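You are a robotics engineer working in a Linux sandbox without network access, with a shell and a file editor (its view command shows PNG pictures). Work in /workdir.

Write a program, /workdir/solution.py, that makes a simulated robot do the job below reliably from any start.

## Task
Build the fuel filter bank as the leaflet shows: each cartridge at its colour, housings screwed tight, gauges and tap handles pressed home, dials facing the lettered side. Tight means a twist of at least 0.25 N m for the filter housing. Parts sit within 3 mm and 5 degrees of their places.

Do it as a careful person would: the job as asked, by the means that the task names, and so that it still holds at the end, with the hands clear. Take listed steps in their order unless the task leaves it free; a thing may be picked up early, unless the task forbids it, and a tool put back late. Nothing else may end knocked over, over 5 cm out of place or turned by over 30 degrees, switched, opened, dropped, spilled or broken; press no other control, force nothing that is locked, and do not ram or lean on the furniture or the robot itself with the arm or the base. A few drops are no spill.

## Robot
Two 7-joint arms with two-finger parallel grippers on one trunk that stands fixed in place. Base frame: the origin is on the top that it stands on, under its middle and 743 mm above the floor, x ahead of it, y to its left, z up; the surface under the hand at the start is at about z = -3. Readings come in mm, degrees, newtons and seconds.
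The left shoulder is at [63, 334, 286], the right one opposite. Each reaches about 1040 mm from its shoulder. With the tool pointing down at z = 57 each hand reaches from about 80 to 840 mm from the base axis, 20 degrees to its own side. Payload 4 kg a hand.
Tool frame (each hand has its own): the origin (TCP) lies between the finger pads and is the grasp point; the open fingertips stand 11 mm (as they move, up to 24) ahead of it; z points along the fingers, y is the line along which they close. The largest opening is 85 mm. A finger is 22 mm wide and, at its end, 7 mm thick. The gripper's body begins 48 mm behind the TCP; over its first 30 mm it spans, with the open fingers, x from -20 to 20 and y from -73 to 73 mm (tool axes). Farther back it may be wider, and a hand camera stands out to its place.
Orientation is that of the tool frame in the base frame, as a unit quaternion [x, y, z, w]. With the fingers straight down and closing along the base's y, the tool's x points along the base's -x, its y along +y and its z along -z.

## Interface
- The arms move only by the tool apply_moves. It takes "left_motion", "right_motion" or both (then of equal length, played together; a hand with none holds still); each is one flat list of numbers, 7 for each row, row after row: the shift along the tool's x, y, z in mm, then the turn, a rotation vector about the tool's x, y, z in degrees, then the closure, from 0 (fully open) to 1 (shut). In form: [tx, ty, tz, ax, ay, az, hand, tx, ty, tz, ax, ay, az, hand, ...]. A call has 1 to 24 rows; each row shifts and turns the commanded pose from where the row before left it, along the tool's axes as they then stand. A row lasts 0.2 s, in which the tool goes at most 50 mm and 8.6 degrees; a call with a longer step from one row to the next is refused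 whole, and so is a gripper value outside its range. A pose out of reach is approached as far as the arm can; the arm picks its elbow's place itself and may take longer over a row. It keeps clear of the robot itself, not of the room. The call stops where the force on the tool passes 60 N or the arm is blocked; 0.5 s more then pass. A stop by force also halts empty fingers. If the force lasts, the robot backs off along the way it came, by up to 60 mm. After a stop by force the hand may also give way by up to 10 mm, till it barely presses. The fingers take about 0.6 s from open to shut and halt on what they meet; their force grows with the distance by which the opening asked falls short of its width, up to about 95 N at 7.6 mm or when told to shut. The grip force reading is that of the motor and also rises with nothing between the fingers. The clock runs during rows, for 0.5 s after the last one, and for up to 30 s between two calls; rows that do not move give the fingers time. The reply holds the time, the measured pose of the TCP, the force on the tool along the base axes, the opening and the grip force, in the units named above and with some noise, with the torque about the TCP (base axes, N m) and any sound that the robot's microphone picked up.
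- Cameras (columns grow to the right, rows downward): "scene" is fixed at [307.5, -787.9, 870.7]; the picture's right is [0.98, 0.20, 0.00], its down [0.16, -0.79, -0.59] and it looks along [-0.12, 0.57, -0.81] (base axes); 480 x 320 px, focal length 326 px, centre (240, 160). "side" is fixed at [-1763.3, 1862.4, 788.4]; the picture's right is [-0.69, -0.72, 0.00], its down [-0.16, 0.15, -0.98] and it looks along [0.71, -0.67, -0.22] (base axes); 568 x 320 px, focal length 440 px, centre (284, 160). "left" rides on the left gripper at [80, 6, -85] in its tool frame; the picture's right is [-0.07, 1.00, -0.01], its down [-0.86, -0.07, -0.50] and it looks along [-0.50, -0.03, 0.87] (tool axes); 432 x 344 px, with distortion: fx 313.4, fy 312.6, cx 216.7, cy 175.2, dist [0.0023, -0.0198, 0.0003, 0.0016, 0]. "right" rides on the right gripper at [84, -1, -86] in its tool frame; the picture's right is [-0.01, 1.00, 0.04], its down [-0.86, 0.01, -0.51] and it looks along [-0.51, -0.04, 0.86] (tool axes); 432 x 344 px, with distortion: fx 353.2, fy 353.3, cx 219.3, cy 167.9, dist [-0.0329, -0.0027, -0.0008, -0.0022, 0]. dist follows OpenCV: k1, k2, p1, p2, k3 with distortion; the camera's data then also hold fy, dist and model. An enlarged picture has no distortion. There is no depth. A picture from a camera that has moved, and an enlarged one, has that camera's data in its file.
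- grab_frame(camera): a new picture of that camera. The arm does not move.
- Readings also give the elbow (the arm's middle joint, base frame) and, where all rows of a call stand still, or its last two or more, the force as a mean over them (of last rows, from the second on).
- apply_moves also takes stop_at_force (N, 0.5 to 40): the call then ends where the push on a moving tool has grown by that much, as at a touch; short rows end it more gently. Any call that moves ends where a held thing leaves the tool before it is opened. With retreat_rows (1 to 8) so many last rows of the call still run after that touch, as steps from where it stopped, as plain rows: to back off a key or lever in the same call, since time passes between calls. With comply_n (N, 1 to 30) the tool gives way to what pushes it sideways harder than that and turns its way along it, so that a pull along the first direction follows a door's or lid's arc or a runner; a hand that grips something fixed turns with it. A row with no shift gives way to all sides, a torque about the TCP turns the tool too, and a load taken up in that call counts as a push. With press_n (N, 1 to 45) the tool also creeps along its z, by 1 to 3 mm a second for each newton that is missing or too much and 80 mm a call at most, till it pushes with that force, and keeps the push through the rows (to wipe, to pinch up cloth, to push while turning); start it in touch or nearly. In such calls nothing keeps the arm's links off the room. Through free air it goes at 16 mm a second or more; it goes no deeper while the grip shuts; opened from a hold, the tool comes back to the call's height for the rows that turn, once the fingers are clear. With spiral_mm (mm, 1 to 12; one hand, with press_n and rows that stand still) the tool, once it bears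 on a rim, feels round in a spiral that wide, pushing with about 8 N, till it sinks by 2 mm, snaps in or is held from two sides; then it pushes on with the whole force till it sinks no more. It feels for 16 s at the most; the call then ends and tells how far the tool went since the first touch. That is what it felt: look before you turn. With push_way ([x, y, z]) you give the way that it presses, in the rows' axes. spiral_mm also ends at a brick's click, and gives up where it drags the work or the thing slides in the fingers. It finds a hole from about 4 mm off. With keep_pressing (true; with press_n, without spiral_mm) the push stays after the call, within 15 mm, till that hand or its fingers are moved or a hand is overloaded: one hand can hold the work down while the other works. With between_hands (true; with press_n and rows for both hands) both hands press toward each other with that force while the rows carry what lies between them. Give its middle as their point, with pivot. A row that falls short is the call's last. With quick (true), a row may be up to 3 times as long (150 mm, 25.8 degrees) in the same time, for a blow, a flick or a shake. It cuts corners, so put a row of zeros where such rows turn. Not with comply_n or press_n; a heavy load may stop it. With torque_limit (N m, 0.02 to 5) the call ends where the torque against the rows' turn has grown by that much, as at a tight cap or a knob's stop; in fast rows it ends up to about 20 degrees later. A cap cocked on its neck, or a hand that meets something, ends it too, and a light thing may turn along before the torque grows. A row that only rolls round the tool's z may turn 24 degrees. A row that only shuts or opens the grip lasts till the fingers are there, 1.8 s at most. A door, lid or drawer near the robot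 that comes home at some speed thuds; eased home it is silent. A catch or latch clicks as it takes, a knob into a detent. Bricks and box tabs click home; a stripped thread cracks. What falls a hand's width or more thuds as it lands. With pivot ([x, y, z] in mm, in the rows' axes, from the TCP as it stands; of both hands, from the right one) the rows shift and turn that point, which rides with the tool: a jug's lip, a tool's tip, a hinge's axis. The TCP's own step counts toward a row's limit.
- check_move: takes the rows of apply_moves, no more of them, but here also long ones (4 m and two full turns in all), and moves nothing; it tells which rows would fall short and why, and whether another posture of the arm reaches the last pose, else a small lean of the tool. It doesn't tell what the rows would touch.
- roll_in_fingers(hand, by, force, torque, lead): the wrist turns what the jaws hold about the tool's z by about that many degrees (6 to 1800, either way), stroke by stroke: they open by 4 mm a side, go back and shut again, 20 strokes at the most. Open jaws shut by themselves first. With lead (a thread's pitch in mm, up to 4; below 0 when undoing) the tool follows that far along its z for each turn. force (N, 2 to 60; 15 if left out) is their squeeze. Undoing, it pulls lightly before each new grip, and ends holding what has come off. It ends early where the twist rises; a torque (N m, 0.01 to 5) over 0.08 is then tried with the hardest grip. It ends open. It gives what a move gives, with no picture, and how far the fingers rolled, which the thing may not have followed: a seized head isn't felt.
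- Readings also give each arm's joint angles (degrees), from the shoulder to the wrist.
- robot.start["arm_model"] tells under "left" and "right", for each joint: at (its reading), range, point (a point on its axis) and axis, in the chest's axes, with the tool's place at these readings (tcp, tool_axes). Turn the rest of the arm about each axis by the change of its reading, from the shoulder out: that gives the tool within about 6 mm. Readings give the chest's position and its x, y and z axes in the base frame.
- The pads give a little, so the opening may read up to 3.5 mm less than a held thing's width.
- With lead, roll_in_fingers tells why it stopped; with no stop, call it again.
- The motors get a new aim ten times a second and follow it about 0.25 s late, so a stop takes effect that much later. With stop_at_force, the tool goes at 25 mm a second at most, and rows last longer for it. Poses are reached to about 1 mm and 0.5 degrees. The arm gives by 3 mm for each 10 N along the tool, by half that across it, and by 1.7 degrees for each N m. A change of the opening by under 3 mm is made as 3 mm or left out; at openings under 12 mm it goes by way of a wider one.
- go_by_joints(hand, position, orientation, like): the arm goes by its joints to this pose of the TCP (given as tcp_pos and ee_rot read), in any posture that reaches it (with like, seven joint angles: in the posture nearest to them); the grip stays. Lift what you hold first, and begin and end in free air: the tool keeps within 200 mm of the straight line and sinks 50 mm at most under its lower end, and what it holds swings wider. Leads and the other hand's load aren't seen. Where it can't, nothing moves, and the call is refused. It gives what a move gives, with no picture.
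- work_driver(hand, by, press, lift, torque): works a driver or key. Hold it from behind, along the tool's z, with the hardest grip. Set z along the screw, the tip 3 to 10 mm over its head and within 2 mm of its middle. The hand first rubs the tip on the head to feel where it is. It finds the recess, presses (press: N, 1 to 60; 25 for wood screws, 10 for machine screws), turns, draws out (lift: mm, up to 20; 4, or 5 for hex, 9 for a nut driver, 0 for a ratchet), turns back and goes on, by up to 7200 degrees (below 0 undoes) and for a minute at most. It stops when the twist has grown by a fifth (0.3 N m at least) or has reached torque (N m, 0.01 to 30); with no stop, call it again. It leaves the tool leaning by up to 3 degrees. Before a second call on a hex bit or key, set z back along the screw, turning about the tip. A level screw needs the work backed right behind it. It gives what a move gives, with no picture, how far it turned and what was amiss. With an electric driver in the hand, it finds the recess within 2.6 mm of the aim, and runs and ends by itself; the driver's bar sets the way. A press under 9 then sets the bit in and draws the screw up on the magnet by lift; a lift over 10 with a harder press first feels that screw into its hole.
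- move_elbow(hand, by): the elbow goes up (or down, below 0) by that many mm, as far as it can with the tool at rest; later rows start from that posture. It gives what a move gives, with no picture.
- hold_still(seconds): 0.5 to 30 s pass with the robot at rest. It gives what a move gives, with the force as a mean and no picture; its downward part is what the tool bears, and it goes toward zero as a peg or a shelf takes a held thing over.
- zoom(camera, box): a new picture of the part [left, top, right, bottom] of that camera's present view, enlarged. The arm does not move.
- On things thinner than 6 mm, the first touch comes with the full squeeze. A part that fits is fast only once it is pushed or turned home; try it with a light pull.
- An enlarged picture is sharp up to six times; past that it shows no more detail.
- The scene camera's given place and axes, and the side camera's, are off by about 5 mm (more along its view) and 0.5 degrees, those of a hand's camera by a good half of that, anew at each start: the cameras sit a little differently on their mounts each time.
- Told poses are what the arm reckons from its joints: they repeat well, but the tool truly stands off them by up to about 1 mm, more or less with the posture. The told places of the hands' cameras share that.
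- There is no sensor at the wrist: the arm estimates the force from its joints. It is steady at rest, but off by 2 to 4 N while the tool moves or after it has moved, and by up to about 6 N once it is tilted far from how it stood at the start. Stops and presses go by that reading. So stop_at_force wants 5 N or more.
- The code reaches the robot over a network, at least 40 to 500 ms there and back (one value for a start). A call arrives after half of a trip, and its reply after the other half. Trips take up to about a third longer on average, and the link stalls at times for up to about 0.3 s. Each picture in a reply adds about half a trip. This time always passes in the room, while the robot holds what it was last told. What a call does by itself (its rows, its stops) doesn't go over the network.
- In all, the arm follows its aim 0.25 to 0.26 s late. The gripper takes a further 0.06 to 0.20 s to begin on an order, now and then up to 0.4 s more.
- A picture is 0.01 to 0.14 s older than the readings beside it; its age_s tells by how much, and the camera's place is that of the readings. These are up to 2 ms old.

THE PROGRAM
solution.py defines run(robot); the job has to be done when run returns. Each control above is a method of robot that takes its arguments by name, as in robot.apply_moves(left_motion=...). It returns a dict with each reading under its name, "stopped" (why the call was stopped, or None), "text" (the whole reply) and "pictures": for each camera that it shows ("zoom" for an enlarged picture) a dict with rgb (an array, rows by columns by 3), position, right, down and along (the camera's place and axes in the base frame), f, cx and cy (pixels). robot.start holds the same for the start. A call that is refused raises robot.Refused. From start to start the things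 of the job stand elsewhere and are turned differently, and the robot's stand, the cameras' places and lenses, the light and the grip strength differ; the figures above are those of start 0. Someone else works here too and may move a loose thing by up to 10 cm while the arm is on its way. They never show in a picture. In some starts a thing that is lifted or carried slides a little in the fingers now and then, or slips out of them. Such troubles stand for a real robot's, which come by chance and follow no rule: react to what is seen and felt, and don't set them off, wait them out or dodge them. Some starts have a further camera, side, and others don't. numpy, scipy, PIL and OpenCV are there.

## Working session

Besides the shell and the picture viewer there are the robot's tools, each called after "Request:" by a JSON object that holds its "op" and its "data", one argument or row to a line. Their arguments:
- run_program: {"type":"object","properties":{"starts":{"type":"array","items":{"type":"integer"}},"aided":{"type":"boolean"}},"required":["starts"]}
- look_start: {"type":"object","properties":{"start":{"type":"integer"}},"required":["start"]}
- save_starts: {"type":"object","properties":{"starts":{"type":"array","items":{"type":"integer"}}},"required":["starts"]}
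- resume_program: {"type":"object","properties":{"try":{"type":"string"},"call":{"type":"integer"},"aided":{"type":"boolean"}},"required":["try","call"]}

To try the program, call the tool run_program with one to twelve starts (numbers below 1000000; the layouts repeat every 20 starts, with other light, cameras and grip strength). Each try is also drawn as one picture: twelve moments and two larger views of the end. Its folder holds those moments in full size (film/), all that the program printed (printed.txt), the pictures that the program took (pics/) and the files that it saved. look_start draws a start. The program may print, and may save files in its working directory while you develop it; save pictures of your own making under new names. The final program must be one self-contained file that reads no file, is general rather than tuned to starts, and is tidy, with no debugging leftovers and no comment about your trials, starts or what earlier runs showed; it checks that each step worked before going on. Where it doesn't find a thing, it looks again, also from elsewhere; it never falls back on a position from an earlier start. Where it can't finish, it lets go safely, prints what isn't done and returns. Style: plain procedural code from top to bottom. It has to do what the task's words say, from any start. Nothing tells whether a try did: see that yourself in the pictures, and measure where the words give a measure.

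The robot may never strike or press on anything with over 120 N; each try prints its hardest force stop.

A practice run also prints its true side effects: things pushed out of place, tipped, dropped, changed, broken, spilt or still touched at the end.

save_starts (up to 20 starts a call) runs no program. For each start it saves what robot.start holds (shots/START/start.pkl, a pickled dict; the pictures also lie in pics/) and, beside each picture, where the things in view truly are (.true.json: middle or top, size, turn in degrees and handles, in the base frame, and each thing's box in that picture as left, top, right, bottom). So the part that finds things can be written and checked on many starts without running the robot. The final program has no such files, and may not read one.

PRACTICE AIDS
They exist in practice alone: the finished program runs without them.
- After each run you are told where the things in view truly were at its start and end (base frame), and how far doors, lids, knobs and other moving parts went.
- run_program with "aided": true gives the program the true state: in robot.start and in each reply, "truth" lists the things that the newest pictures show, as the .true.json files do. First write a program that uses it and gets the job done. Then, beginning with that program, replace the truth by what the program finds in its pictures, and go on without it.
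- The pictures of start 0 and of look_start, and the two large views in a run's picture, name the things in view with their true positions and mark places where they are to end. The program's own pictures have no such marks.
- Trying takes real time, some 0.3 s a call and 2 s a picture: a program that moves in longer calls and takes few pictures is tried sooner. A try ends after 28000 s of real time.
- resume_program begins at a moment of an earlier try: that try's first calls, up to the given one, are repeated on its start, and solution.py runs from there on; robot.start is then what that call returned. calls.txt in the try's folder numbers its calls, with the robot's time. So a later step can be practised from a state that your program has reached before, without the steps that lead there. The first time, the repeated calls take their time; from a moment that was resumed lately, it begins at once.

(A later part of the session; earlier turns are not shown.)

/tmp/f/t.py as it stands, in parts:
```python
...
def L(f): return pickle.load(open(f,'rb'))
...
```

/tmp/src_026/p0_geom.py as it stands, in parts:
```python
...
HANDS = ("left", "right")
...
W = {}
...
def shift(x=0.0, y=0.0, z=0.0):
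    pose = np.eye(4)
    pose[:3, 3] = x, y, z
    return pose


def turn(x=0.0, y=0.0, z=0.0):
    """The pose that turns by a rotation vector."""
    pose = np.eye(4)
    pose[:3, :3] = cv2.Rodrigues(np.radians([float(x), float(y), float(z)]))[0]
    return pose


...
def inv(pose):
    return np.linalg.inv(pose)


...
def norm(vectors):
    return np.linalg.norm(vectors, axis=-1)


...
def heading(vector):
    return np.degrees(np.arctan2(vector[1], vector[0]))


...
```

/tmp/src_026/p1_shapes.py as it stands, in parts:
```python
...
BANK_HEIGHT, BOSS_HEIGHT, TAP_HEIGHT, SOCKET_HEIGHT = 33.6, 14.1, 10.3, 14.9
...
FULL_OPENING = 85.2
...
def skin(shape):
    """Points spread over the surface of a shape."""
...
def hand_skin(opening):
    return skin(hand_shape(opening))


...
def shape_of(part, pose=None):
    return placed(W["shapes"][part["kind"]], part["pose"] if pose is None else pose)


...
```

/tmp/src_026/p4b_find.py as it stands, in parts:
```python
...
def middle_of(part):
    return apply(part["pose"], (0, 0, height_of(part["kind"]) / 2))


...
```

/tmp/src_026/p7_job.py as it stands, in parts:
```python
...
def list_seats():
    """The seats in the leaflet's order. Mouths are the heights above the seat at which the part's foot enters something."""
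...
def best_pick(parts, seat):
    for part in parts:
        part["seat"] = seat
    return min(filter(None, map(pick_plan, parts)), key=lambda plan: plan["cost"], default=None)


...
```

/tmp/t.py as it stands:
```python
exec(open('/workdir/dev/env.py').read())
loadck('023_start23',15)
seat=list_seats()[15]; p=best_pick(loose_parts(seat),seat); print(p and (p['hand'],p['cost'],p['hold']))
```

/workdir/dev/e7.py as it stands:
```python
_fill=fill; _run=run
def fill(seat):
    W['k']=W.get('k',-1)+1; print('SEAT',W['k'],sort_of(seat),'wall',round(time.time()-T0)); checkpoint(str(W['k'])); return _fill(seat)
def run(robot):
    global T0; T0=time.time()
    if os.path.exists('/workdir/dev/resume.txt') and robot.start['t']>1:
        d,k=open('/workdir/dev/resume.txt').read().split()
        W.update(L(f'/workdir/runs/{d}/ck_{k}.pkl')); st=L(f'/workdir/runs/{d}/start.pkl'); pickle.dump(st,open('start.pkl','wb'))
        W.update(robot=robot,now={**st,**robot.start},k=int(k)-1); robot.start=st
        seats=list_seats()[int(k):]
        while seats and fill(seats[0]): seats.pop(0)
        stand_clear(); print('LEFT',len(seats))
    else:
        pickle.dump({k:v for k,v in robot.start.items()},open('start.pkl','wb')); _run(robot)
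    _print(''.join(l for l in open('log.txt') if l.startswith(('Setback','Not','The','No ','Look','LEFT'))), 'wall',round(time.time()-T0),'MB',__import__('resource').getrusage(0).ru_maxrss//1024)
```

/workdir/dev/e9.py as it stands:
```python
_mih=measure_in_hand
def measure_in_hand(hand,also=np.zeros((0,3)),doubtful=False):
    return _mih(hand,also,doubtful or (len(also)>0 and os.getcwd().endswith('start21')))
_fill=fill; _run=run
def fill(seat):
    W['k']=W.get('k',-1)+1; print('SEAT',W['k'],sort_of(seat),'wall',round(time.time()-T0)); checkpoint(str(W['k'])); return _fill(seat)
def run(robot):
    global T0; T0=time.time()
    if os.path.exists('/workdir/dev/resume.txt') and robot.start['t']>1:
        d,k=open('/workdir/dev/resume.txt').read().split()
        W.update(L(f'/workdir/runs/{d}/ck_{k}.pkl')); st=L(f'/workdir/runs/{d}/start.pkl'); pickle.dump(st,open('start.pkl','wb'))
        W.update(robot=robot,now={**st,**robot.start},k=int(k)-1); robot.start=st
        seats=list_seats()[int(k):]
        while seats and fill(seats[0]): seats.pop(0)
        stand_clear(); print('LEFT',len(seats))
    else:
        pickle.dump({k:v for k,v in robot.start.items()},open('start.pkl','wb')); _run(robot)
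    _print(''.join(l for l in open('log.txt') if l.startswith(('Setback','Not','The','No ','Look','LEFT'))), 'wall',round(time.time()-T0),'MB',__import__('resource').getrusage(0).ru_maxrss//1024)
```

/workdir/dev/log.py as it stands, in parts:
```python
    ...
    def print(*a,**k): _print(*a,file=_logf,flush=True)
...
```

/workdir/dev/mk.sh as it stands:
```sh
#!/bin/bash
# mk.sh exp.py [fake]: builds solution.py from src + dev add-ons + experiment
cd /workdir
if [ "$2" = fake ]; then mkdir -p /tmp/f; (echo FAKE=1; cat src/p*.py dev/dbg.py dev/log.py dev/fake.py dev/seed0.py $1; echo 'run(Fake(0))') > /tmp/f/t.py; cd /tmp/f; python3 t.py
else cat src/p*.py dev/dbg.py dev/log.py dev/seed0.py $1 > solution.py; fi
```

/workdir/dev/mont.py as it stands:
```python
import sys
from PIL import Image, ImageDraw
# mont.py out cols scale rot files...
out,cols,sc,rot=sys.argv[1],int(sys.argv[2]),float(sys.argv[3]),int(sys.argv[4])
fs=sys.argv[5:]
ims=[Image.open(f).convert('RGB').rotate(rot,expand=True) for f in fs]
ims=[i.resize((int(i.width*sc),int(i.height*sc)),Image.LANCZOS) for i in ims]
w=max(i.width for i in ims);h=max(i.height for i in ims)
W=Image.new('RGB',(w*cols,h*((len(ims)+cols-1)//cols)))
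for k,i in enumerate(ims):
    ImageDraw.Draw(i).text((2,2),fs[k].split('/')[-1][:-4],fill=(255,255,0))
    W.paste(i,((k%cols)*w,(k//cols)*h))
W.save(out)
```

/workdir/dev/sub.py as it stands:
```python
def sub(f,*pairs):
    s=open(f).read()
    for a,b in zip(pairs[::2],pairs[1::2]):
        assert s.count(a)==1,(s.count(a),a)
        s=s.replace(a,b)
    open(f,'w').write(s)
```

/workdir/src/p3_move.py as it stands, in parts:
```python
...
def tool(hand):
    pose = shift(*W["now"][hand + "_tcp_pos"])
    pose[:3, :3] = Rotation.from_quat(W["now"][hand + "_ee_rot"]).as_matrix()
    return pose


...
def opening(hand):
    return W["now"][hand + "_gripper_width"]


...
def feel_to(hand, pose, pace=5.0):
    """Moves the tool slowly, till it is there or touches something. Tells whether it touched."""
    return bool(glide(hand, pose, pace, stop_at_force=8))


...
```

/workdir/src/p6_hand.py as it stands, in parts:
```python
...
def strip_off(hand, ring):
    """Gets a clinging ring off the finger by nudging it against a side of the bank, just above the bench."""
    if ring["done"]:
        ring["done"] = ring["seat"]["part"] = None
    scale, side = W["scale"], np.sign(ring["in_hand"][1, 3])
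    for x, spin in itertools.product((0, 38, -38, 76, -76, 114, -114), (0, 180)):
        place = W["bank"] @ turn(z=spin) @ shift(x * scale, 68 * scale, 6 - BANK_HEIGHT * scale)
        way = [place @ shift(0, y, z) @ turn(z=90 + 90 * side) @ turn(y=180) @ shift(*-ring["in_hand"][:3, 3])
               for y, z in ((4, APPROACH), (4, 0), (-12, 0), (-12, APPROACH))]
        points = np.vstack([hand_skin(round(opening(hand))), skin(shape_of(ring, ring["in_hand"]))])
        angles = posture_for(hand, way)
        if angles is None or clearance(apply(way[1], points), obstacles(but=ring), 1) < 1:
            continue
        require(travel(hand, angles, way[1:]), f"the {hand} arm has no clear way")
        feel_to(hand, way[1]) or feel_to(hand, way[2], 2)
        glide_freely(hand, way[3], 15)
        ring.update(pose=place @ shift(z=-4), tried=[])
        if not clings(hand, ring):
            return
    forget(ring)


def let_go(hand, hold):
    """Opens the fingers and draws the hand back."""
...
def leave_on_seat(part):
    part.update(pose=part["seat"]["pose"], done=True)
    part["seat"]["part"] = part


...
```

```bash
cd /workdir && sed -n 162,215p runs/026_start40/log.txt | cut -c1-230; cat dev/log.py | head -60
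```

```text
CHECKPOINT 1 call 156
  LOG PLAN ('ring', None) left 33 [ 207. -399.   16.] {'width': np.float64(7.0), 'open': np.float64(13.0), 'tilt': 3, 'spin': 225, 'top': 1}
   #157 t342.6 apply l  p[264.1, 35.2, 116.7] F[0.0, -0.6, -2.4] M[0.09, -0.12, -0.09] w3.9 g0.0  
   #158 t347.6 go_by l  p[199.9, -374.7, 98.7] F[-0.4, 1.0, 0.5] M[0.04, 0.07, 0.12] w3.9 g0.0  
   #159 t348.6 apply l  p[200.2, -374.7, 99.0] F[-0.4, 1.0, 0.4] M[0.05, 0.06, 0.12] w13.1 g0.3  
   #160 t349.8 hold_ l {'seconds': 0.5} p[200.2, -374.6, 98.9] F[-0.3, 1.1, 0.5] M[0.02, 0.08, 0.12] w13.1 g0.4  
  LOG confirm ring [ 207. -399.   16.] [0.97] [ 0.   0.2 -0. ] [ 0. -0.  0.]
  LOG still ring [ 207. -399.   16.] [0.97]
  LOG still ring [ 202. -475.   16.] [0.96]
   #163 t352.6 apply l {'stop_at_force': 8} p[200.3, -375.9, 68.3] F[0.6, -0.7, -0.7] M[0.21, 0.07, 0.15] w13.1 g0.1  
   #164 t354.5 apply l {'stop_at_force': 8} p[201.1, -377.1, 38.9] F[0.7, -0.3, 0.6] M[0.1, 0.05, 0.11] w13.1 g0.1  
   #165 t355.3 apply l  p[201.1, -377.1, 38.9] F[0.2, -0.8, 0.4] M[0.17, -0.02, 0.12] w13.1 g0.1  
   #166 t356.5 hold_ l {'seconds': 0.5} p[201.0, -377.0, 38.8] F[0.3, -0.6, 0.5] M[0.16, 0.0, 0.11] w13.1 g0.1  
   #167 t358.0 apply l {'stop_at_force': 8} p[201.3, -377.7, 37.7] F[0.3, 0.9, 3.8] M[0.11, 0.08, 0.07] w13.1 g0.1  
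   #168 t358.8 apply l  p[201.3, -377.7, 37.7] F[0.4, 1.3, 3.6] M[0.07, 0.08, 0.04] w13.1 g0.0  
  LOG ring depth [ 0.  -0.2 -1.2]
   #169 t359.9 apply l  p[201.5, -377.8, 37.7] F[-0.1, -0.8, 3.2] M[-0.08, 0.06, 0.05] w7.6 g80.2  
   #170 t361.9 apply l  p[201.1, -377.9, 137.7] F[-2.2, -1.0, -0.4] M[0.22, -0.31, 0.08] w7.1 g79.9  
   #171 t363.1 hold_ l {'seconds': 0.5} p[201.0, -377.9, 137.5] F[-1.6, -0.9, 0.0] M[0.2, -0.25, 0.09] w7.1 g79.5  
  FIT in hand [-0.48 -0.09  0.27 -0.23 -0.4   0.09  0.    0.    0.  ] [0.95]
   #173 t368.4 go_by l  p[269.9, -19.2, 151.2] F[1.7, -0.2, -0.3] M[0.23, 0.16, 0.06] w7.1 g79.9  
   #174 t369.5 hold_ l {'seconds': 0.5} p[269.8, -19.3, 150.9] F[1.7, -0.3, -0.4] M[0.26, 0.15, 0.05] w7.1 g80.0  
  FIT in hand [-0.02  0.08  0.28 -0.35 -0.32 -0.    0.    0.    0.  ] [0.95]
  FIT seat [ 0.06 -0.42  0.01] [0.89]
   #176 t373.1 apply l {'stop_at_force': 8} p[270.0, -19.6, 90.5] F[-0.2, -0.8, -0.7] M[0.08, 0.01, 0.15] w7.1 g79.8  
   #177 t373.9 apply l  p[270.1, -19.7, 90.8] F[0.0, -1.0, -0.8] M[0.09, 0.03, 0.15] w7.1 g80.2  
   #178 t375.1 hold_ l {'seconds': 0.5} p[270.1, -19.7, 90.7] F[0.0, -0.8, -0.9] M[0.08, 0.02, 0.15] w7.1 g79.5  
   #179 t375.9 apply l  p[269.9, -20.2, 91.9] F[0.0, -1.2, -1.3] M[0.13, -0.02, 0.09] w7.1 g79.9  
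   #180 t377.1 hold_ l {'seconds': 0.5} p[269.9, -20.1, 91.8] F[0.1, -1.5, -1.1] M[0.17, 0.01, 0.07] w7.1 g79.4  
   #181 t377.9 apply l  p[269.9, -19.3, 91.6] F[-0.1, -0.6, -1.3] M[0.1, -0.05, 0.1] w7.1 g80.1  
   #182 t379.1 hold_ l {'seconds': 0.5} p[269.9, -19.2, 91.4] F[-0.2, -0.5, -1.3] M[0.08, -0.06, 0.11] w7.1 g80.1  
   #183 t381.2 apply l {'stop_at_force': 8} p[269.6, -18.7, 83.6] F[-0.1, -0.8, -1.0] M[0.12, -0.04, 0.15] w7.1 g79.7  
  LOG lowered ring [-0.2  0.7 28.3]
   #184 t382.3 hold_ l {'seconds': 0.5} p[269.7, -18.7, 83.9] F[0.2, -0.9, -0.9] M[0.12, 0.0, 0.15] w7.1 g79.8  
   #185 t383.4 apply l  p[269.7, -18.7, 83.8] F[-0.2, -0.9, -0.9] M[0.12, -0.05, 0.14] w12.9 g0.2  
   #186 t384.4 apply l  p[270.2, -17.9, 91.2] F[-0.4, 0.7, -1.3] M[-0.08, -0.07, -0.03] w12.9 g0.1  
   #187 t385.5 apply l  p[270.2, -18.0, 91.2] F[-0.2, 0.7, -1.3] M[-0.09, -0.05, -0.02] w29.9 g0.0  
   #188 t387.0 apply l  p[268.2, -15.4, 144.1] F[-1.3, 0.3, -1.4] M[-0.16, -0.32, 0.03] w29.9 g0.0  
   #189 t388.1 hold_ l {'seconds': 0.5} p[268.2, -15.4, 143.6] F[-1.4, 0.2, -1.2] M[-0.14, -0.33, 0.07] w29.9 g0.4  
  LOG on seat ring [-0.3  0.4  5.8] [-7.2  7.2 -0.1] 0.28
   #191 t392.1 go_by l  p[386.7, 304.3, 292.0] F[0.2, -0.5, -0.1] M[0.2, -0.08, 0.03] w29.9 g0.0  
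   #192 t395.3 go_by l  p[186.7, 479.0, 400.1] F[0.1, 2.3, -1.3] M[-0.2, 0.02, -0.01] w29.9 g0.0  
   #193 t398.6 go_by r  p[363.6, -431.5, 285.8] F[-1.3, -1.2, 0.5] M[-0.11, -0.11, -0.32] w85.1 g0.0  
   #194 t401.9 go_by r  p[237.2, -64.5, 237.8] F[-0.4, -0.3, 0.6] M[0.12, 0.15, -0.22] w85.1 g0.1  
   #195 t403.1 hold_ r {'seconds': 0.5} p[237.4, -64.7, 237.9] F[-0.4, -0.3, 0.6] M[0.11, 0.16, -0.23] w85.1 g0.1  
  LOG on seat ring [-0.5  0.4 -1.9] [-5.4  3.2 -0.1] 0.38
   #197 t419.2 go_by r  p[273.2, -80.8, 238.0] F[0.2, -1.0, 0.5] M[0.02, 0.14, -0.34] w85.1 g0.1  
   #198 t420.5 hold_ r {'seconds': 0.5} p[273.2, -80.8, 238.0] F[0.3, -1.0, 0.6] M[0.01, 0.14, -0.36] w85.1 g0.1  
  LOG on seat ring [ 0.6 -0.9  6.9] [ 7.5 14.8 -0.4] 0.37
   #200 t422.4 apply r  p[273.2, -80.8, 238.0] F[0.2, -1.0, 0.6] M[0.02, 0.15, -0.33] w33.1 g0.1  
   #201 t432.4 go_by r  p[271.0, -41.2, 153.4] F[-0.5, -0.4, 1.3] M[-0.09, -0.05, -0.02] w33.1 g0.0  
   #202 t433.7 apply r  p[271.1, -41.1, 153.4] F[-0.2, -0.2, 1.0] M[-0.07, -0.09, -0.17] w41.2 g0.1  
   #203 t434.9 hold_ r {'seconds': 0.5} p[271.1, -41.1, 153.5] F[-0.3, -0.2, 1.1] M[-0.08, -0.1, -0.17] w41.2 g0.0  
   #204 t438.5 apply r {'stop_at_force': 8} p[270.5, -41.2, 79.7] F[-0.8, -0.1, 1.0] M[-0.23, -0.18, -0.18] w41.2 g0.1  
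# ---- dev logging
if not globals().get('FAKE'):
    _logf=open('log.txt','w'); _print=print
    def print(*a,**k): _print(*a,file=_logf,flush=True)
_call=call; W['n']=0
def call(control,**a):
    t=time.time()
    try: r=_call(control,**a)
    except Exception as e:
        print('   REFUSED',control,e,np.round(a.get('like',0)),np.round(a.get('position',0))); raise
    W['n']+=1
    if control not in('zoom','grab_frame','check_move'):
        h=a.get('hand') or ('left' if 'left_motion' in a else 'right' if 'right_motion' in a else W.get('lasth','left')); W['lasth']=h
        ex=' | '.join(l for l in r['text'].split('\n') if not l.startswith(('t:','left_','right_','chest','left joints','right joints')))
        o={k:v for k,v in a.items() if k not in('left_motion','right_motion','hand','position','orientation','like')}
        print(f"   #{W['n']} t{r['t']} {control[:5]} {h[0]} {o or ''} p{r[h+'_tcp_pos']} F{r[h+'_ft_force']} M{r[h+'_ft_torque']} w{r[h+'_gripper_width']} g{r[h+'_grasp_force']}",('STOP '+r['stopped']) if r['stopped'] else '',ex,flush=True)
    return r
_look=look
def look(hand,*a,**k):
    v=_look(hand,*a,**k); v['n']=W['n']
    os.makedirs('views',exist_ok=True)
    pickle.dump({**{k:x for k,x in v.items() if k!='slopes'},'tool':tool(hand),'opening':opening(hand)},open(f"views/{W['n']:04d}.pkl",'wb'))
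    return v
def note(what,terms,values,shares):
    print('  FIT',what,np.round(values,2),np.round(shares,2))
    os.makedirs('fits',exist_ok=True); W['nf']=W.get('nf',0)+1
    s,v,wh,sc=terms[-1]
    Image.fromarray(draw(v,[(s,wh(values),sc)],1,f"{W['n']} {what} {shares[-1]:.2f}")).save(f"fits/{W['n']:04d}_{W['nf']%1000:03d}_{what.replace(' ','')}.png")
def note_part(what,part,v,pose,share):
    os.makedirs('fits',exist_ok=True)
    pickle.dump((part,pose),open(f"views/{v['n']:04d}.part",'wb'))
    Image.fromarray(draw(v,[(W['shapes'][part['kind']],inv(eye_of(v))@pose,screens_in(v,beside(part)))],1,f"     {what} {share:.2f}")).save(f"fits/{W['n']:04d}_{what.replace(' ','')}.png")
def checkpoint(name):
    pickle.dump({**{k:v for k,v in W.items() if k not in('robot','now')},'now0':{k:v for k,v in W['now'].items() if k!='pictures'}},open(f'ck_{name}.pkl','wb')); print('CHECKPOINT',name,'call',W['n'])
def truth(kind=''):
    r=call('grab_frame',camera='scene')
    for t in r.get('truth',[]):
        if kind in t['name']: print('  TRUE',t['name'],t['centre'],apply(inv(W['bank']),t['centre']),t['yaw'],t['tilt'],t['foot_top_z'])
def log(*a): print('  LOG',*a)
```

```bash
cd /workdir && cat dev/e7.py > dev/e9.py && cat >> dev/e9.py <<'E'
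_run7=run
def run(robot):
    global T0; T0=time.time()
    if robot.start['t']<1: return _run7(robot)
    d,k='026_start40',1
    W.update(L(f'/workdir/runs/{d}/ck_{k}.pkl')); st=L(f'/workdir/runs/{d}/start.pkl'); pickle.dump(st,open('start.pkl','wb'))
    W.update(robot=robot,now={**st,**robot.start},snapped=False,k=0,n=184); robot.start=st
    W['aim']={h:tool(h) for h in HANDS}; W['closure']['left']=1-4/FULL_OPENING
    seats=list_seats(); ring=min(W['parts'],key=lambda p:norm(middle_of(p)-(207,-399,16)))
    plan=best_pick([ring],seats[1]); hold=plan['hold']; print(plan['hand'],hold['tilt'],hold['spin'])
    ring.update(hold=hold,in_hand=shift(z=-0.6)@inv(hold['pose'])); W['held']['left']=ring
    leave_on_seat(ring)
    try: let_go('left',hold)
    except Setback as e: print('Setback',e)
    fill(seats[1])
    _print(''.join(l for l in open('log.txt') if not l.startswith('   #')))
E
bash dev/mk.sh dev/e9.py
```

```text
(no output)
```

Request:
{"op": "resume_program", "data": {
  "try": "026_start40",
  "call": 185
}}

```text
start 40: the program ran to its end; ended at 798 s after 219 calls; force stops 0; side effects: none; picture: runs/028_start40/film.png
truly, at the start (base frame, mm): seal ring middle [206.0, -330.0, 16.0], turned 70.0 degrees; core tube middle [360.0, -326.0, 39.0], turned -168.0 degrees; coarse cartridge middle [388.0, 305.0, 30.0], turned 51.0 degrees; end plug middle [220.0, -141.0, 10.0], turned -14.0 degrees; seal ring middle [207.0, -399.0, 16.0], turned 102.0 degrees; core tube middle [395.0, -404.0, 39.0], turned 105.0 degrees; medium cartridge middle [301.0, 187.0, 30.0], turned -146.0 degrees; end plug middle [475.0, -514.0, 10.0], turned 169.0 degrees; seal ring middle [202.0, -475.0, 16.0], turned 94.0 degrees; core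 tube middle [371.0, -479.0, 39.0], turned -7.0 degrees; fine cartridge middle [429.0, 239.0, 30.0], turned 20.0 degrees; end plug middle [360.0, -161.0, 10.0], turned -41.0 degrees; filter housing middle [308.0, 428.0, 47.0], turned -115.0 degrees; filter housing middle [556.0, 261.0, 21.0], turned 138.0 degrees; filter housing middle [410.0, 153.0, 21.0], turned -70.0 degrees; pressure gauge middle [305.0, -328.0, 16.0], turned 2.0 degrees
truly, at the end (base frame, mm): seal ring middle [265.0, 34.0, 33.0], turned 71.0 degrees; core tube middle [360.0, -326.0, 39.0], turned -168.0 degrees; coarse cartridge middle [388.0, 305.0, 30.0], turned 51.0 degrees; end plug middle [220.0, -141.0, 10.0], turned -14.0 degrees; seal ring middle [271.0, -42.0, 33.0], turned 123.0 degrees; core tube middle [395.0, -404.0, 39.0], turned 105.0 degrees; medium cartridge middle [301.0, 187.0, 30.0], turned -146.0 degrees; end plug middle [475.0, -514.0, 10.0], turned 169.0 degrees; seal ring middle [202.0, -475.0, 16.0], turned 94.0 degrees; core tube middle [371.0, -479.0, 39.0], turned -7.0 degrees; fine cartridge middle [429.0, 239.0, 30.0], turned 20.0 degrees; end plug middle [360.0, -161.0, 10.0], turned -41.0 degrees; filter housing middle [308.0, 428.0, 47.0], turned -115.0 degrees; filter housing middle [556.0, 261.0, 21.0], turned 138.0 degrees; filter housing middle [410.0, 153.0, 21.0], turned -70.0 degrees; pressure gauge middle [305.0, -328.0, 16.0], turned 2.0 degrees
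OG candidate ('ring', None) [ 585. -221.   -1.] 0.14
  LOG candidate ('ring', None) [ 625. -226.   -1.] 0.13
  LOG candidate ('ring', None) [561.  54.  -1.] 0.12
  LOG candidate ('ring', None) [326. 456.  -1.] 0.12
  LOG candidate ('ring', None) [408. 306.  -1.] 0.09
  LOG candidate ('ring', None) [284. 398.  -1.] 0.07
  LOG candidate ('ring', None) [312. 207.  -1.] 0.04
  LOG candidate ('ring', None) [275. 459.  -1.] 0.03
  LOG tray [0.62 0.62 0.62 0.62 0.61 0.53] [array([ 287., -400.]), array([ 287., -400.]), array([ 287., -400.]), array([ 287., -400.]), array([ 287., -400.]), array([ 288., -400.])]
  LOG tray scale 1.0018934865323315 [ 287.14 -400.39    6.35] -89.12016544534676
  LOG still cartridge [301. 188.  30.] [1.   1.   1.   0.99]
  LOG still cartridge [429. 239.  30.] [0.99 0.97 1.  ]
  LOG still cartridge [388. 305.  30.] [0.98 0.99 1.   0.99]
  LOG still plug [ 359. -161.   10.] [0.92 0.91 0.89 0.86 0.89]
  LOG still ring [ 202. -475.   16.] [0.84 0.84 0.92]
  LOG still handle [135. 136.   5.] [0.94 0.9 ]
  LOG still plug [ 474. -514.   10.] [0.78 0.93 0.91 0.96 0.88]
  LOG still gauge [ 554. -369.    6.] [0.89 0.89 0.91]
  LOG still plug [ 219. -140.   10.] [0.75 1.   0.83]
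  LOG still gauge [ 305. -328.   15.] [0.81 0.78 0.9  0.85 0.89]
  LOG still handle [352. 260.   5.] [0.92 0.67 0.82 0.78]
  LOG still housing [555. 261.  21.] [0.85 0.9  0.92]
  LOG still tube [ 394. -403.   39.] [0.92 0.89 0.78 0.67]
  LOG still tube [ 371. -479.   39.] [0.72 0.72 0.83 0.67]
  LOG still housing [409. 153.  21.] [0.9  0.92 0.87 0.85 0.86]
  LOG still tube [ 360. -326.   39.] [0.86 0.89 0.8  0.71]
  LOG still housing [307. 429.  47.] [0.86 0.84 0.91 0.88]
  LOG candidate ('ring', None) [256. 448.  -2.] 0.83
  LOG PLAN ('ring', None) left 36 [256. 448.  -2.] {'width': np.float64(7.0), 'open': np.float64(13.0), 'tilt': 3, 'spin': 15, 'top': 1}
  LOG confirm ring [256. 448.  -2.] [0.87] [ 0.1 -0.4  0.6] [-0. -0. -0.]
  LOG still ring [257. 447.  -1.] [0.93]
  LOG ring depth [-0.1 -0.3  0.1]
  FIT in hand [-0.31  0.3   0.36  0.49 -0.96 -0.05  0.    0.    0.  ] [0.74]
  FIT in hand [ 0.01  0.06  0.49  0.42 -0.46  0.01  0.    0.    0.  ] [0.77]
  FIT seat [-0.1  -0.36 -0.06] [0.85]
  LOG lowered ring [ 0.4  0.8 27.7]
  LOG clings 0.04 [ 0.2 -0.  -0.5]
  LOG on seat ring [0.  0.2 7.9] [-13.9 -10.3   0.1] 0.84
  LOG wipe [-0.7 -0.1 13.5]
  LOG touched ring [ 0.6  0.4 -0.5]
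  LOG felt ring [ 0.6  0.3 -0.7]
  LOG on seat ring [-0.5 -0.6  0. ] [ 0.3 -0.8 -0.1] 0.97
```

```bash
cd /workdir && grep -v "LOG still\|LOG candid" runs/028_start40/log.txt | cut -c1-200 | head -40; ls runs/028_start40/fits | head; python3 dev/mont.py /tmp/m.png 3 1 0 $(ls runs/028_start40/fits/*clings* | head -6)
```

```text
left 3 225
   #185 t384.7 apply l  p[269.4, -18.8, 83.7] F[0.0, -0.8, -0.8] M[0.12, -0.03, 0.15] w12.9 g0.1  
   #186 t386.3 apply l  p[269.1, -15.4, 143.6] F[0.9, -0.4, -2.2] M[0.18, 0.08, -0.04] w12.9 g0.0  
   #187 t387.5 hold_ l {'seconds': 0.5} p[269.1, -15.4, 143.1] F[0.9, -0.5, -2.1] M[0.19, 0.06, -0.04] w12.9 g0.0  
  LOG clings 0.85 [-0.4 -2.9 -0.2]
Setback the ring clung to a finger
SEAT 1 ('ring', None) wall 8
CHECKPOINT 1 call 188
   #189 t391.4 go_by l  p[386.8, 304.0, 291.2] F[-1.2, -0.3, -1.2] M[0.15, -0.41, 0.0] w12.9 g0.0  
   #190 t394.7 go_by l  p[187.5, 479.3, 400.1] F[0.9, -0.2, -1.4] M[0.24, 0.1, 0.03] w12.9 g0.0  
   #191 t401.4 go_by r  p[408.0, -431.7, 330.1] F[-1.1, 0.4, 0.9] M[-0.26, -0.13, -0.05] w85.1 g0.0  
   #192 t408.0 go_by r  p[292.8, -7.2, 242.5] F[2.2, -0.5, 0.4] M[-0.04, 0.22, -0.32] w85.1 g0.2  
   #193 t409.1 hold_ r {'seconds': 0.5} p[292.8, -7.4, 242.6] F[2.2, -0.5, 0.4] M[-0.05, 0.23, -0.33] w85.1 g0.0  
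   #195 t411.7 go_by r  p[253.4, -5.4, 241.9] F[1.2, -1.2, 1.0] M[0.1, 0.29, -0.22] w85.1 g0.1  
   #196 t412.9 hold_ r {'seconds': 0.5} p[253.4, -5.6, 242.3] F[1.1, -0.6, 0.7] M[0.15, 0.24, -0.27] w85.1 g0.1  
   #198 t422.4 go_by r  p[339.8, -152.0, 208.3] F[-2.5, 1.7, -0.5] M[-0.35, -0.17, -0.18] w85.1 g0.1  
   #199 t423.6 hold_ r {'seconds': 0.5} p[339.8, -151.9, 208.2] F[-2.5, 1.6, -0.5] M[-0.34, -0.19, -0.18] w85.1 g0.1  
  LOG confirm ring [ 319. -189.    4.] [0.21, 0.19, 0.12, 0.19, 0.15, 0.15, 0.04, 0.1, 0.06, 0.07] [ 0.1 -0.1  0. ] [-0.  0. -0.]
   #201 t426.0 go_by r  p[358.9, -187.1, 208.3] F[-1.5, 0.7, -0.4] M[-0.18, -0.14, -0.33] w85.1 g0.0  
   #202 t427.2 hold_ r {'seconds': 0.5} p[358.7, -187.5, 208.1] F[-1.7, 0.7, -0.3] M[-0.17, -0.14, -0.31] w85.1 g0.1  
  LOG confirm ring [ 319. -189.    4.] [0.23, 0.18, 0.15, 0.14, 0.21, 0.13, 0.08, 0.12, 0.04, 0.11] [ 0.4 -0.5  0. ] [-0. -0.  0.]
   #204 t429.5 go_by r  p[276.9, -161.5, 208.1] F[-0.3, -0.4, 0.5] M[-0.01, 0.15, -0.17] w85.1 g0.0  
   #205 t430.7 hold_ r {'seconds': 0.5} p[277.3, -161.7, 208.0] F[-0.4, -0.4, 0.5] M[-0.02, 0.13, -0.16] w85.1 g0.0  
  LOG confirm ring [ 256. -199.    4.] [0.12, 0.15, 0.21, 0.12, 0.07, 0.1, -0.03, 0.14, -0.01, 0.16] [1.  2.7 2.4] [17.  3.  0.]
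   #207 t432.9 go_by r  p[295.7, -197.3, 207.9] F[-1.2, 1.3, -0.5] M[-0.33, -0.1, -0.24] w85.1 g0.0  
   #208 t434.1 hold_ r {'seconds': 0.5} p[295.6, -196.9, 208.0] F[-1.3, 1.3, -0.6] M[-0.33, -0.12, -0.24] w85.1 g0.3  
  LOG confirm ring [ 256. -199.    4.] [0.18, 0.12, 0.18, 0.14, 0.18, 0.1, 0.03, 0.09, 0.02, 0.1] [-1.3  2.5  3.6] [16.  4.  0.]
   #210 t440.0 go_by r  p[519.8, -599.0, 262.2] F[-0.9, -0.6, -1.4] M[-0.05, -0.04, -0.07] w85.1 g0.2  
   #211 t441.2 hold_ r {'seconds': 0.5} p[520.0, -599.0, 262.7] F[-0.7, -0.6, -1.3] M[-0.05, -0.02, -0.08] w85.1 g0.0  
   #213 t443.6 go_by r  p[370.1, -598.9, 262.2] F[-1.5, -2.0, 0.4] M[0.19, -0.1, 0.03] w85.1 g0.0  
   #214 t444.8 hold_ r {'seconds': 0.5} p[370.4, -598.8, 262.2] F[-1.3, -1.9, 0.4] M[0.17, -0.1, 0.02] w85.1 g0.0  
   #216 t447.4 go_by r  p[220.1, -599.3, 262.5] F[-0.4, -2.2, -0.4] M[0.3, 0.03, -0.15] w85.1 g0.0  
   #217 t448.5 hold_ r {'seconds': 0.5} p[220.6, -599.3, 262.3] F[-0.3, -2.2, -0.5] M[0.3, 0.04, -0.17] w85.1 g0.0  
   #219 t451.6 go_by r  p[80.3, -599.2, 262.6] F[-1.3, -1.7, 0.0] M[0.28, -0.1, 0.11] w85.1 g0.1  
   #220 t452.8 hold_ r {'seconds': 0.5} p[80.5, -599.2, 262.6] F[-1.4, -1.6, 0.1] M[0.26, -0.1, 0.1] w85.1 g0.1  
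   #222 t460.0 go_by r  p[521.0, -374.8, 262.6] F[-2.6, -1.2, 0.6] M[-0.08, -0.32, -0.26] w85.1 g0.1  
   #223 t461.1 hold_ r {'seconds': 0.5} p[521.0, -375.2, 262.4] F[-2.6, -1.3, 0.6] M[-0.07, -0.33, -0.26] w85.1 g0.1  
   #225 t463.2 go_by r  p[370.2, -375.4, 262.3] F[-0.8, -1.6, 0.3] M[0.26, -0.1, -0.08] w85.1 g0.1  
   #226 t464.4 hold_ r {'seconds': 0.5} p[370.3, -375.4, 262.2] F[-0.7, -1.5, 0.3] M[0.25, -0.09, -0.07] w85.1 g0.0  
   #228 t470.5 go_by r  p[224.9, -395.4, 262.6] F[-1.9, -1.7, -0.9] M[0.22, -0.3, -0.22] w85.1 g0.1  
0188_clings.png
0200_confirm.png
0203_confirm.png
0206_confirm.png
0209_confirm.png
0282_confirm.png
0285_confirm.png
0362_confirm.png
0372_005_inhand.png
0377_006_inhand.png
```

View /tmp/m.png

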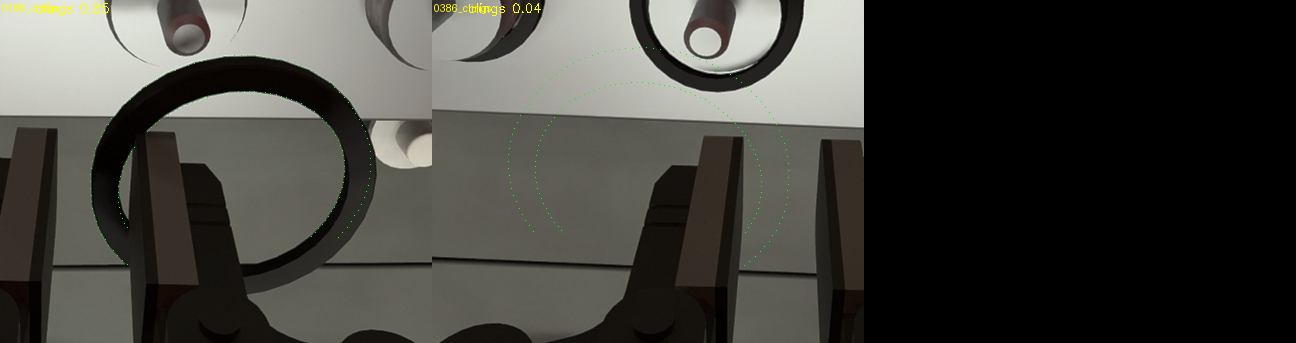

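```bash
cd /workdir && cat > /tmp/ed.py <<'E'
exec(open('/workdir/dev/sub.py').read())
sub('src/p6_hand.py','''        ring["done"] = ring["seat"]["part"] = None
    scale, side = W["scale"], np.sign(ring["in_hand"][1, 3])
''','''        ring["done"], ring["seat"]["part"] = False, None
    scale, grip = W["scale"], inv(ring["in_hand"])
    points = np.vstack([hand_skin(round(opening(hand))), skin(shape_of(ring, ring["in_hand"]))])
''','''6 - BANK_HEIGHT * scale)
        way = [place @ shift(0, y, z) @ turn(z=90 + 90 * side) @ turn(y=180) @ shift(*-ring["in_hand"][:3, 3])
''','''(7.5 - BANK_HEIGHT) * scale)
        way = [place @ shift(0, y, z) @ turn(z=90 - heading(grip[:3, 3])) @ grip
''','''        points = np.vstack([hand_skin(round(opening(hand))), skin(shape_of(ring, ring["in_hand"]))])
        angles''','''        angles''','''        feel_to(hand, way[1]) or feel_to(hand, way[2], 2)
''','''        if not feel_to(hand, way[1]):
            feel_to(hand, way[2], 2)
''','place @ shift(z=-4)','place @ shift(z=-5)')
E
python3 /tmp/ed.py; sed -i 's/W\[.held.\]\[.left.\]=ring/W["held"]["left"]=ring; W["now"]["left_gripper_width"]=7.1/' dev/e9.py; bash dev/mk.sh dev/e9.py
```

```text
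(no output)
```

Request:
{"op": "resume_program", "data": {
  "try": "026_start40",
  "call": 185
}}

```text
start 40: the program ran to its end; ended at 467 s after 51 calls; force stops 0; side effects: none; picture: runs/029_start40/film.png
truly, at the start (base frame, mm): seal ring middle [206.0, -330.0, 16.0], turned 70.0 degrees; core tube middle [360.0, -326.0, 39.0], turned -168.0 degrees; coarse cartridge middle [388.0, 305.0, 30.0], turned 51.0 degrees; end plug middle [220.0, -141.0, 10.0], turned -14.0 degrees; seal ring middle [207.0, -399.0, 16.0], turned 102.0 degrees; core tube middle [395.0, -404.0, 39.0], turned 105.0 degrees; medium cartridge middle [301.0, 187.0, 30.0], turned -146.0 degrees; end plug middle [475.0, -514.0, 10.0], turned 169.0 degrees; seal ring middle [202.0, -475.0, 16.0], turned 94.0 degrees; core tube middle [371.0, -479.0, 39.0], turned -7.0 degrees; fine cartridge middle [429.0, 239.0, 30.0], turned 20.0 degrees; end plug middle [360.0, -161.0, 10.0], turned -41.0 degrees; filter housing middle [308.0, 428.0, 47.0], turned -115.0 degrees; filter housing middle [556.0, 261.0, 21.0], turned 138.0 degrees; filter housing middle [410.0, 153.0, 21.0], turned -70.0 degrees; pressure gauge middle [305.0, -328.0, 16.0], turned 2.0 degrees
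truly, at the end (base frame, mm): seal ring middle [265.0, 34.0, 33.0], turned 71.0 degrees; core tube middle [360.0, -326.0, 39.0], turned -168.0 degrees; coarse cartridge middle [388.0, 305.0, 30.0], turned 51.0 degrees; end plug middle [220.0, -141.0, 10.0], turned -14.0 degrees; seal ring middle [272.0, -41.0, 33.0], turned 73.0 degrees; core tube middle [395.0, -404.0, 39.0], turned 105.0 degrees; medium cartridge middle [301.0, 187.0, 30.0], turned -146.0 degrees; end plug middle [475.0, -514.0, 10.0], turned 169.0 degrees; seal ring middle [202.0, -475.0, 16.0], turned 94.0 degrees; core tube middle [371.0, -479.0, 39.0], turned -7.0 degrees; fine cartridge middle [429.0, 239.0, 30.0], turned 20.0 degrees; end plug middle [360.0, -161.0, 10.0], turned -41.0 degrees; filter housing middle [308.0, 428.0, 47.0], turned -115.0 degrees; filter housing middle [556.0, 261.0, 21.0], turned 138.0 degrees; filter housing middle [410.0, 153.0, 21.0], turned -70.0 degrees; pressure gauge middle [305.0, -328.0, 16.0], turned 2.0 degrees
left 3 225
  LOG clings 0.99 [-0.5 -0.2  0.7]
  LOG clings 0.1 [-0.2 -0.7 -0.9]
Setback the ring clung to a finger
SEAT 1 ('ring', None) wall 25
CHECKPOINT 1 call 194
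  LOG PLAN ('ring', None) right 21 [339. -35.   2.] {'width': np.float64(7.0), 'open': np.float64(13.0), 'tilt': 0, 'spin': 45, 'top': 1}
  LOG confirm ring [339. -35.   2.] [0.47, 0.86] [2.  0.1 1.9] [-1.  8.  1.]
  LOG still ring [341. -35.   4.] [0.86]
  LOG ring depth [ 0.1  0.7 -0.6]
  FIT in hand [-0.8  -0.38  1.04  1.38  1.13  0.11  0.    0.    0.  ] [0.93]
  FIT in hand [-0.05  0.02  0.21 -0.18 -0.23  0.02  0.    0.    0.  ] [0.98]
  FIT seat [ 0.06 -0.53  0.06] [0.87]
  LOG lowered ring [ 0.2  0.2 28.3]
  LOG clings 0.01 [ 0.4 -1.1  0.4]
  LOG on seat ring [ 0.8 -0.2 -0.2] [-0.1  0.2  0. ] 0.94
```

```bash
cd /workdir; bash dev/mk.sh dev/e7.py; cp -r src /tmp/src_030
```

```text
(no output)
```

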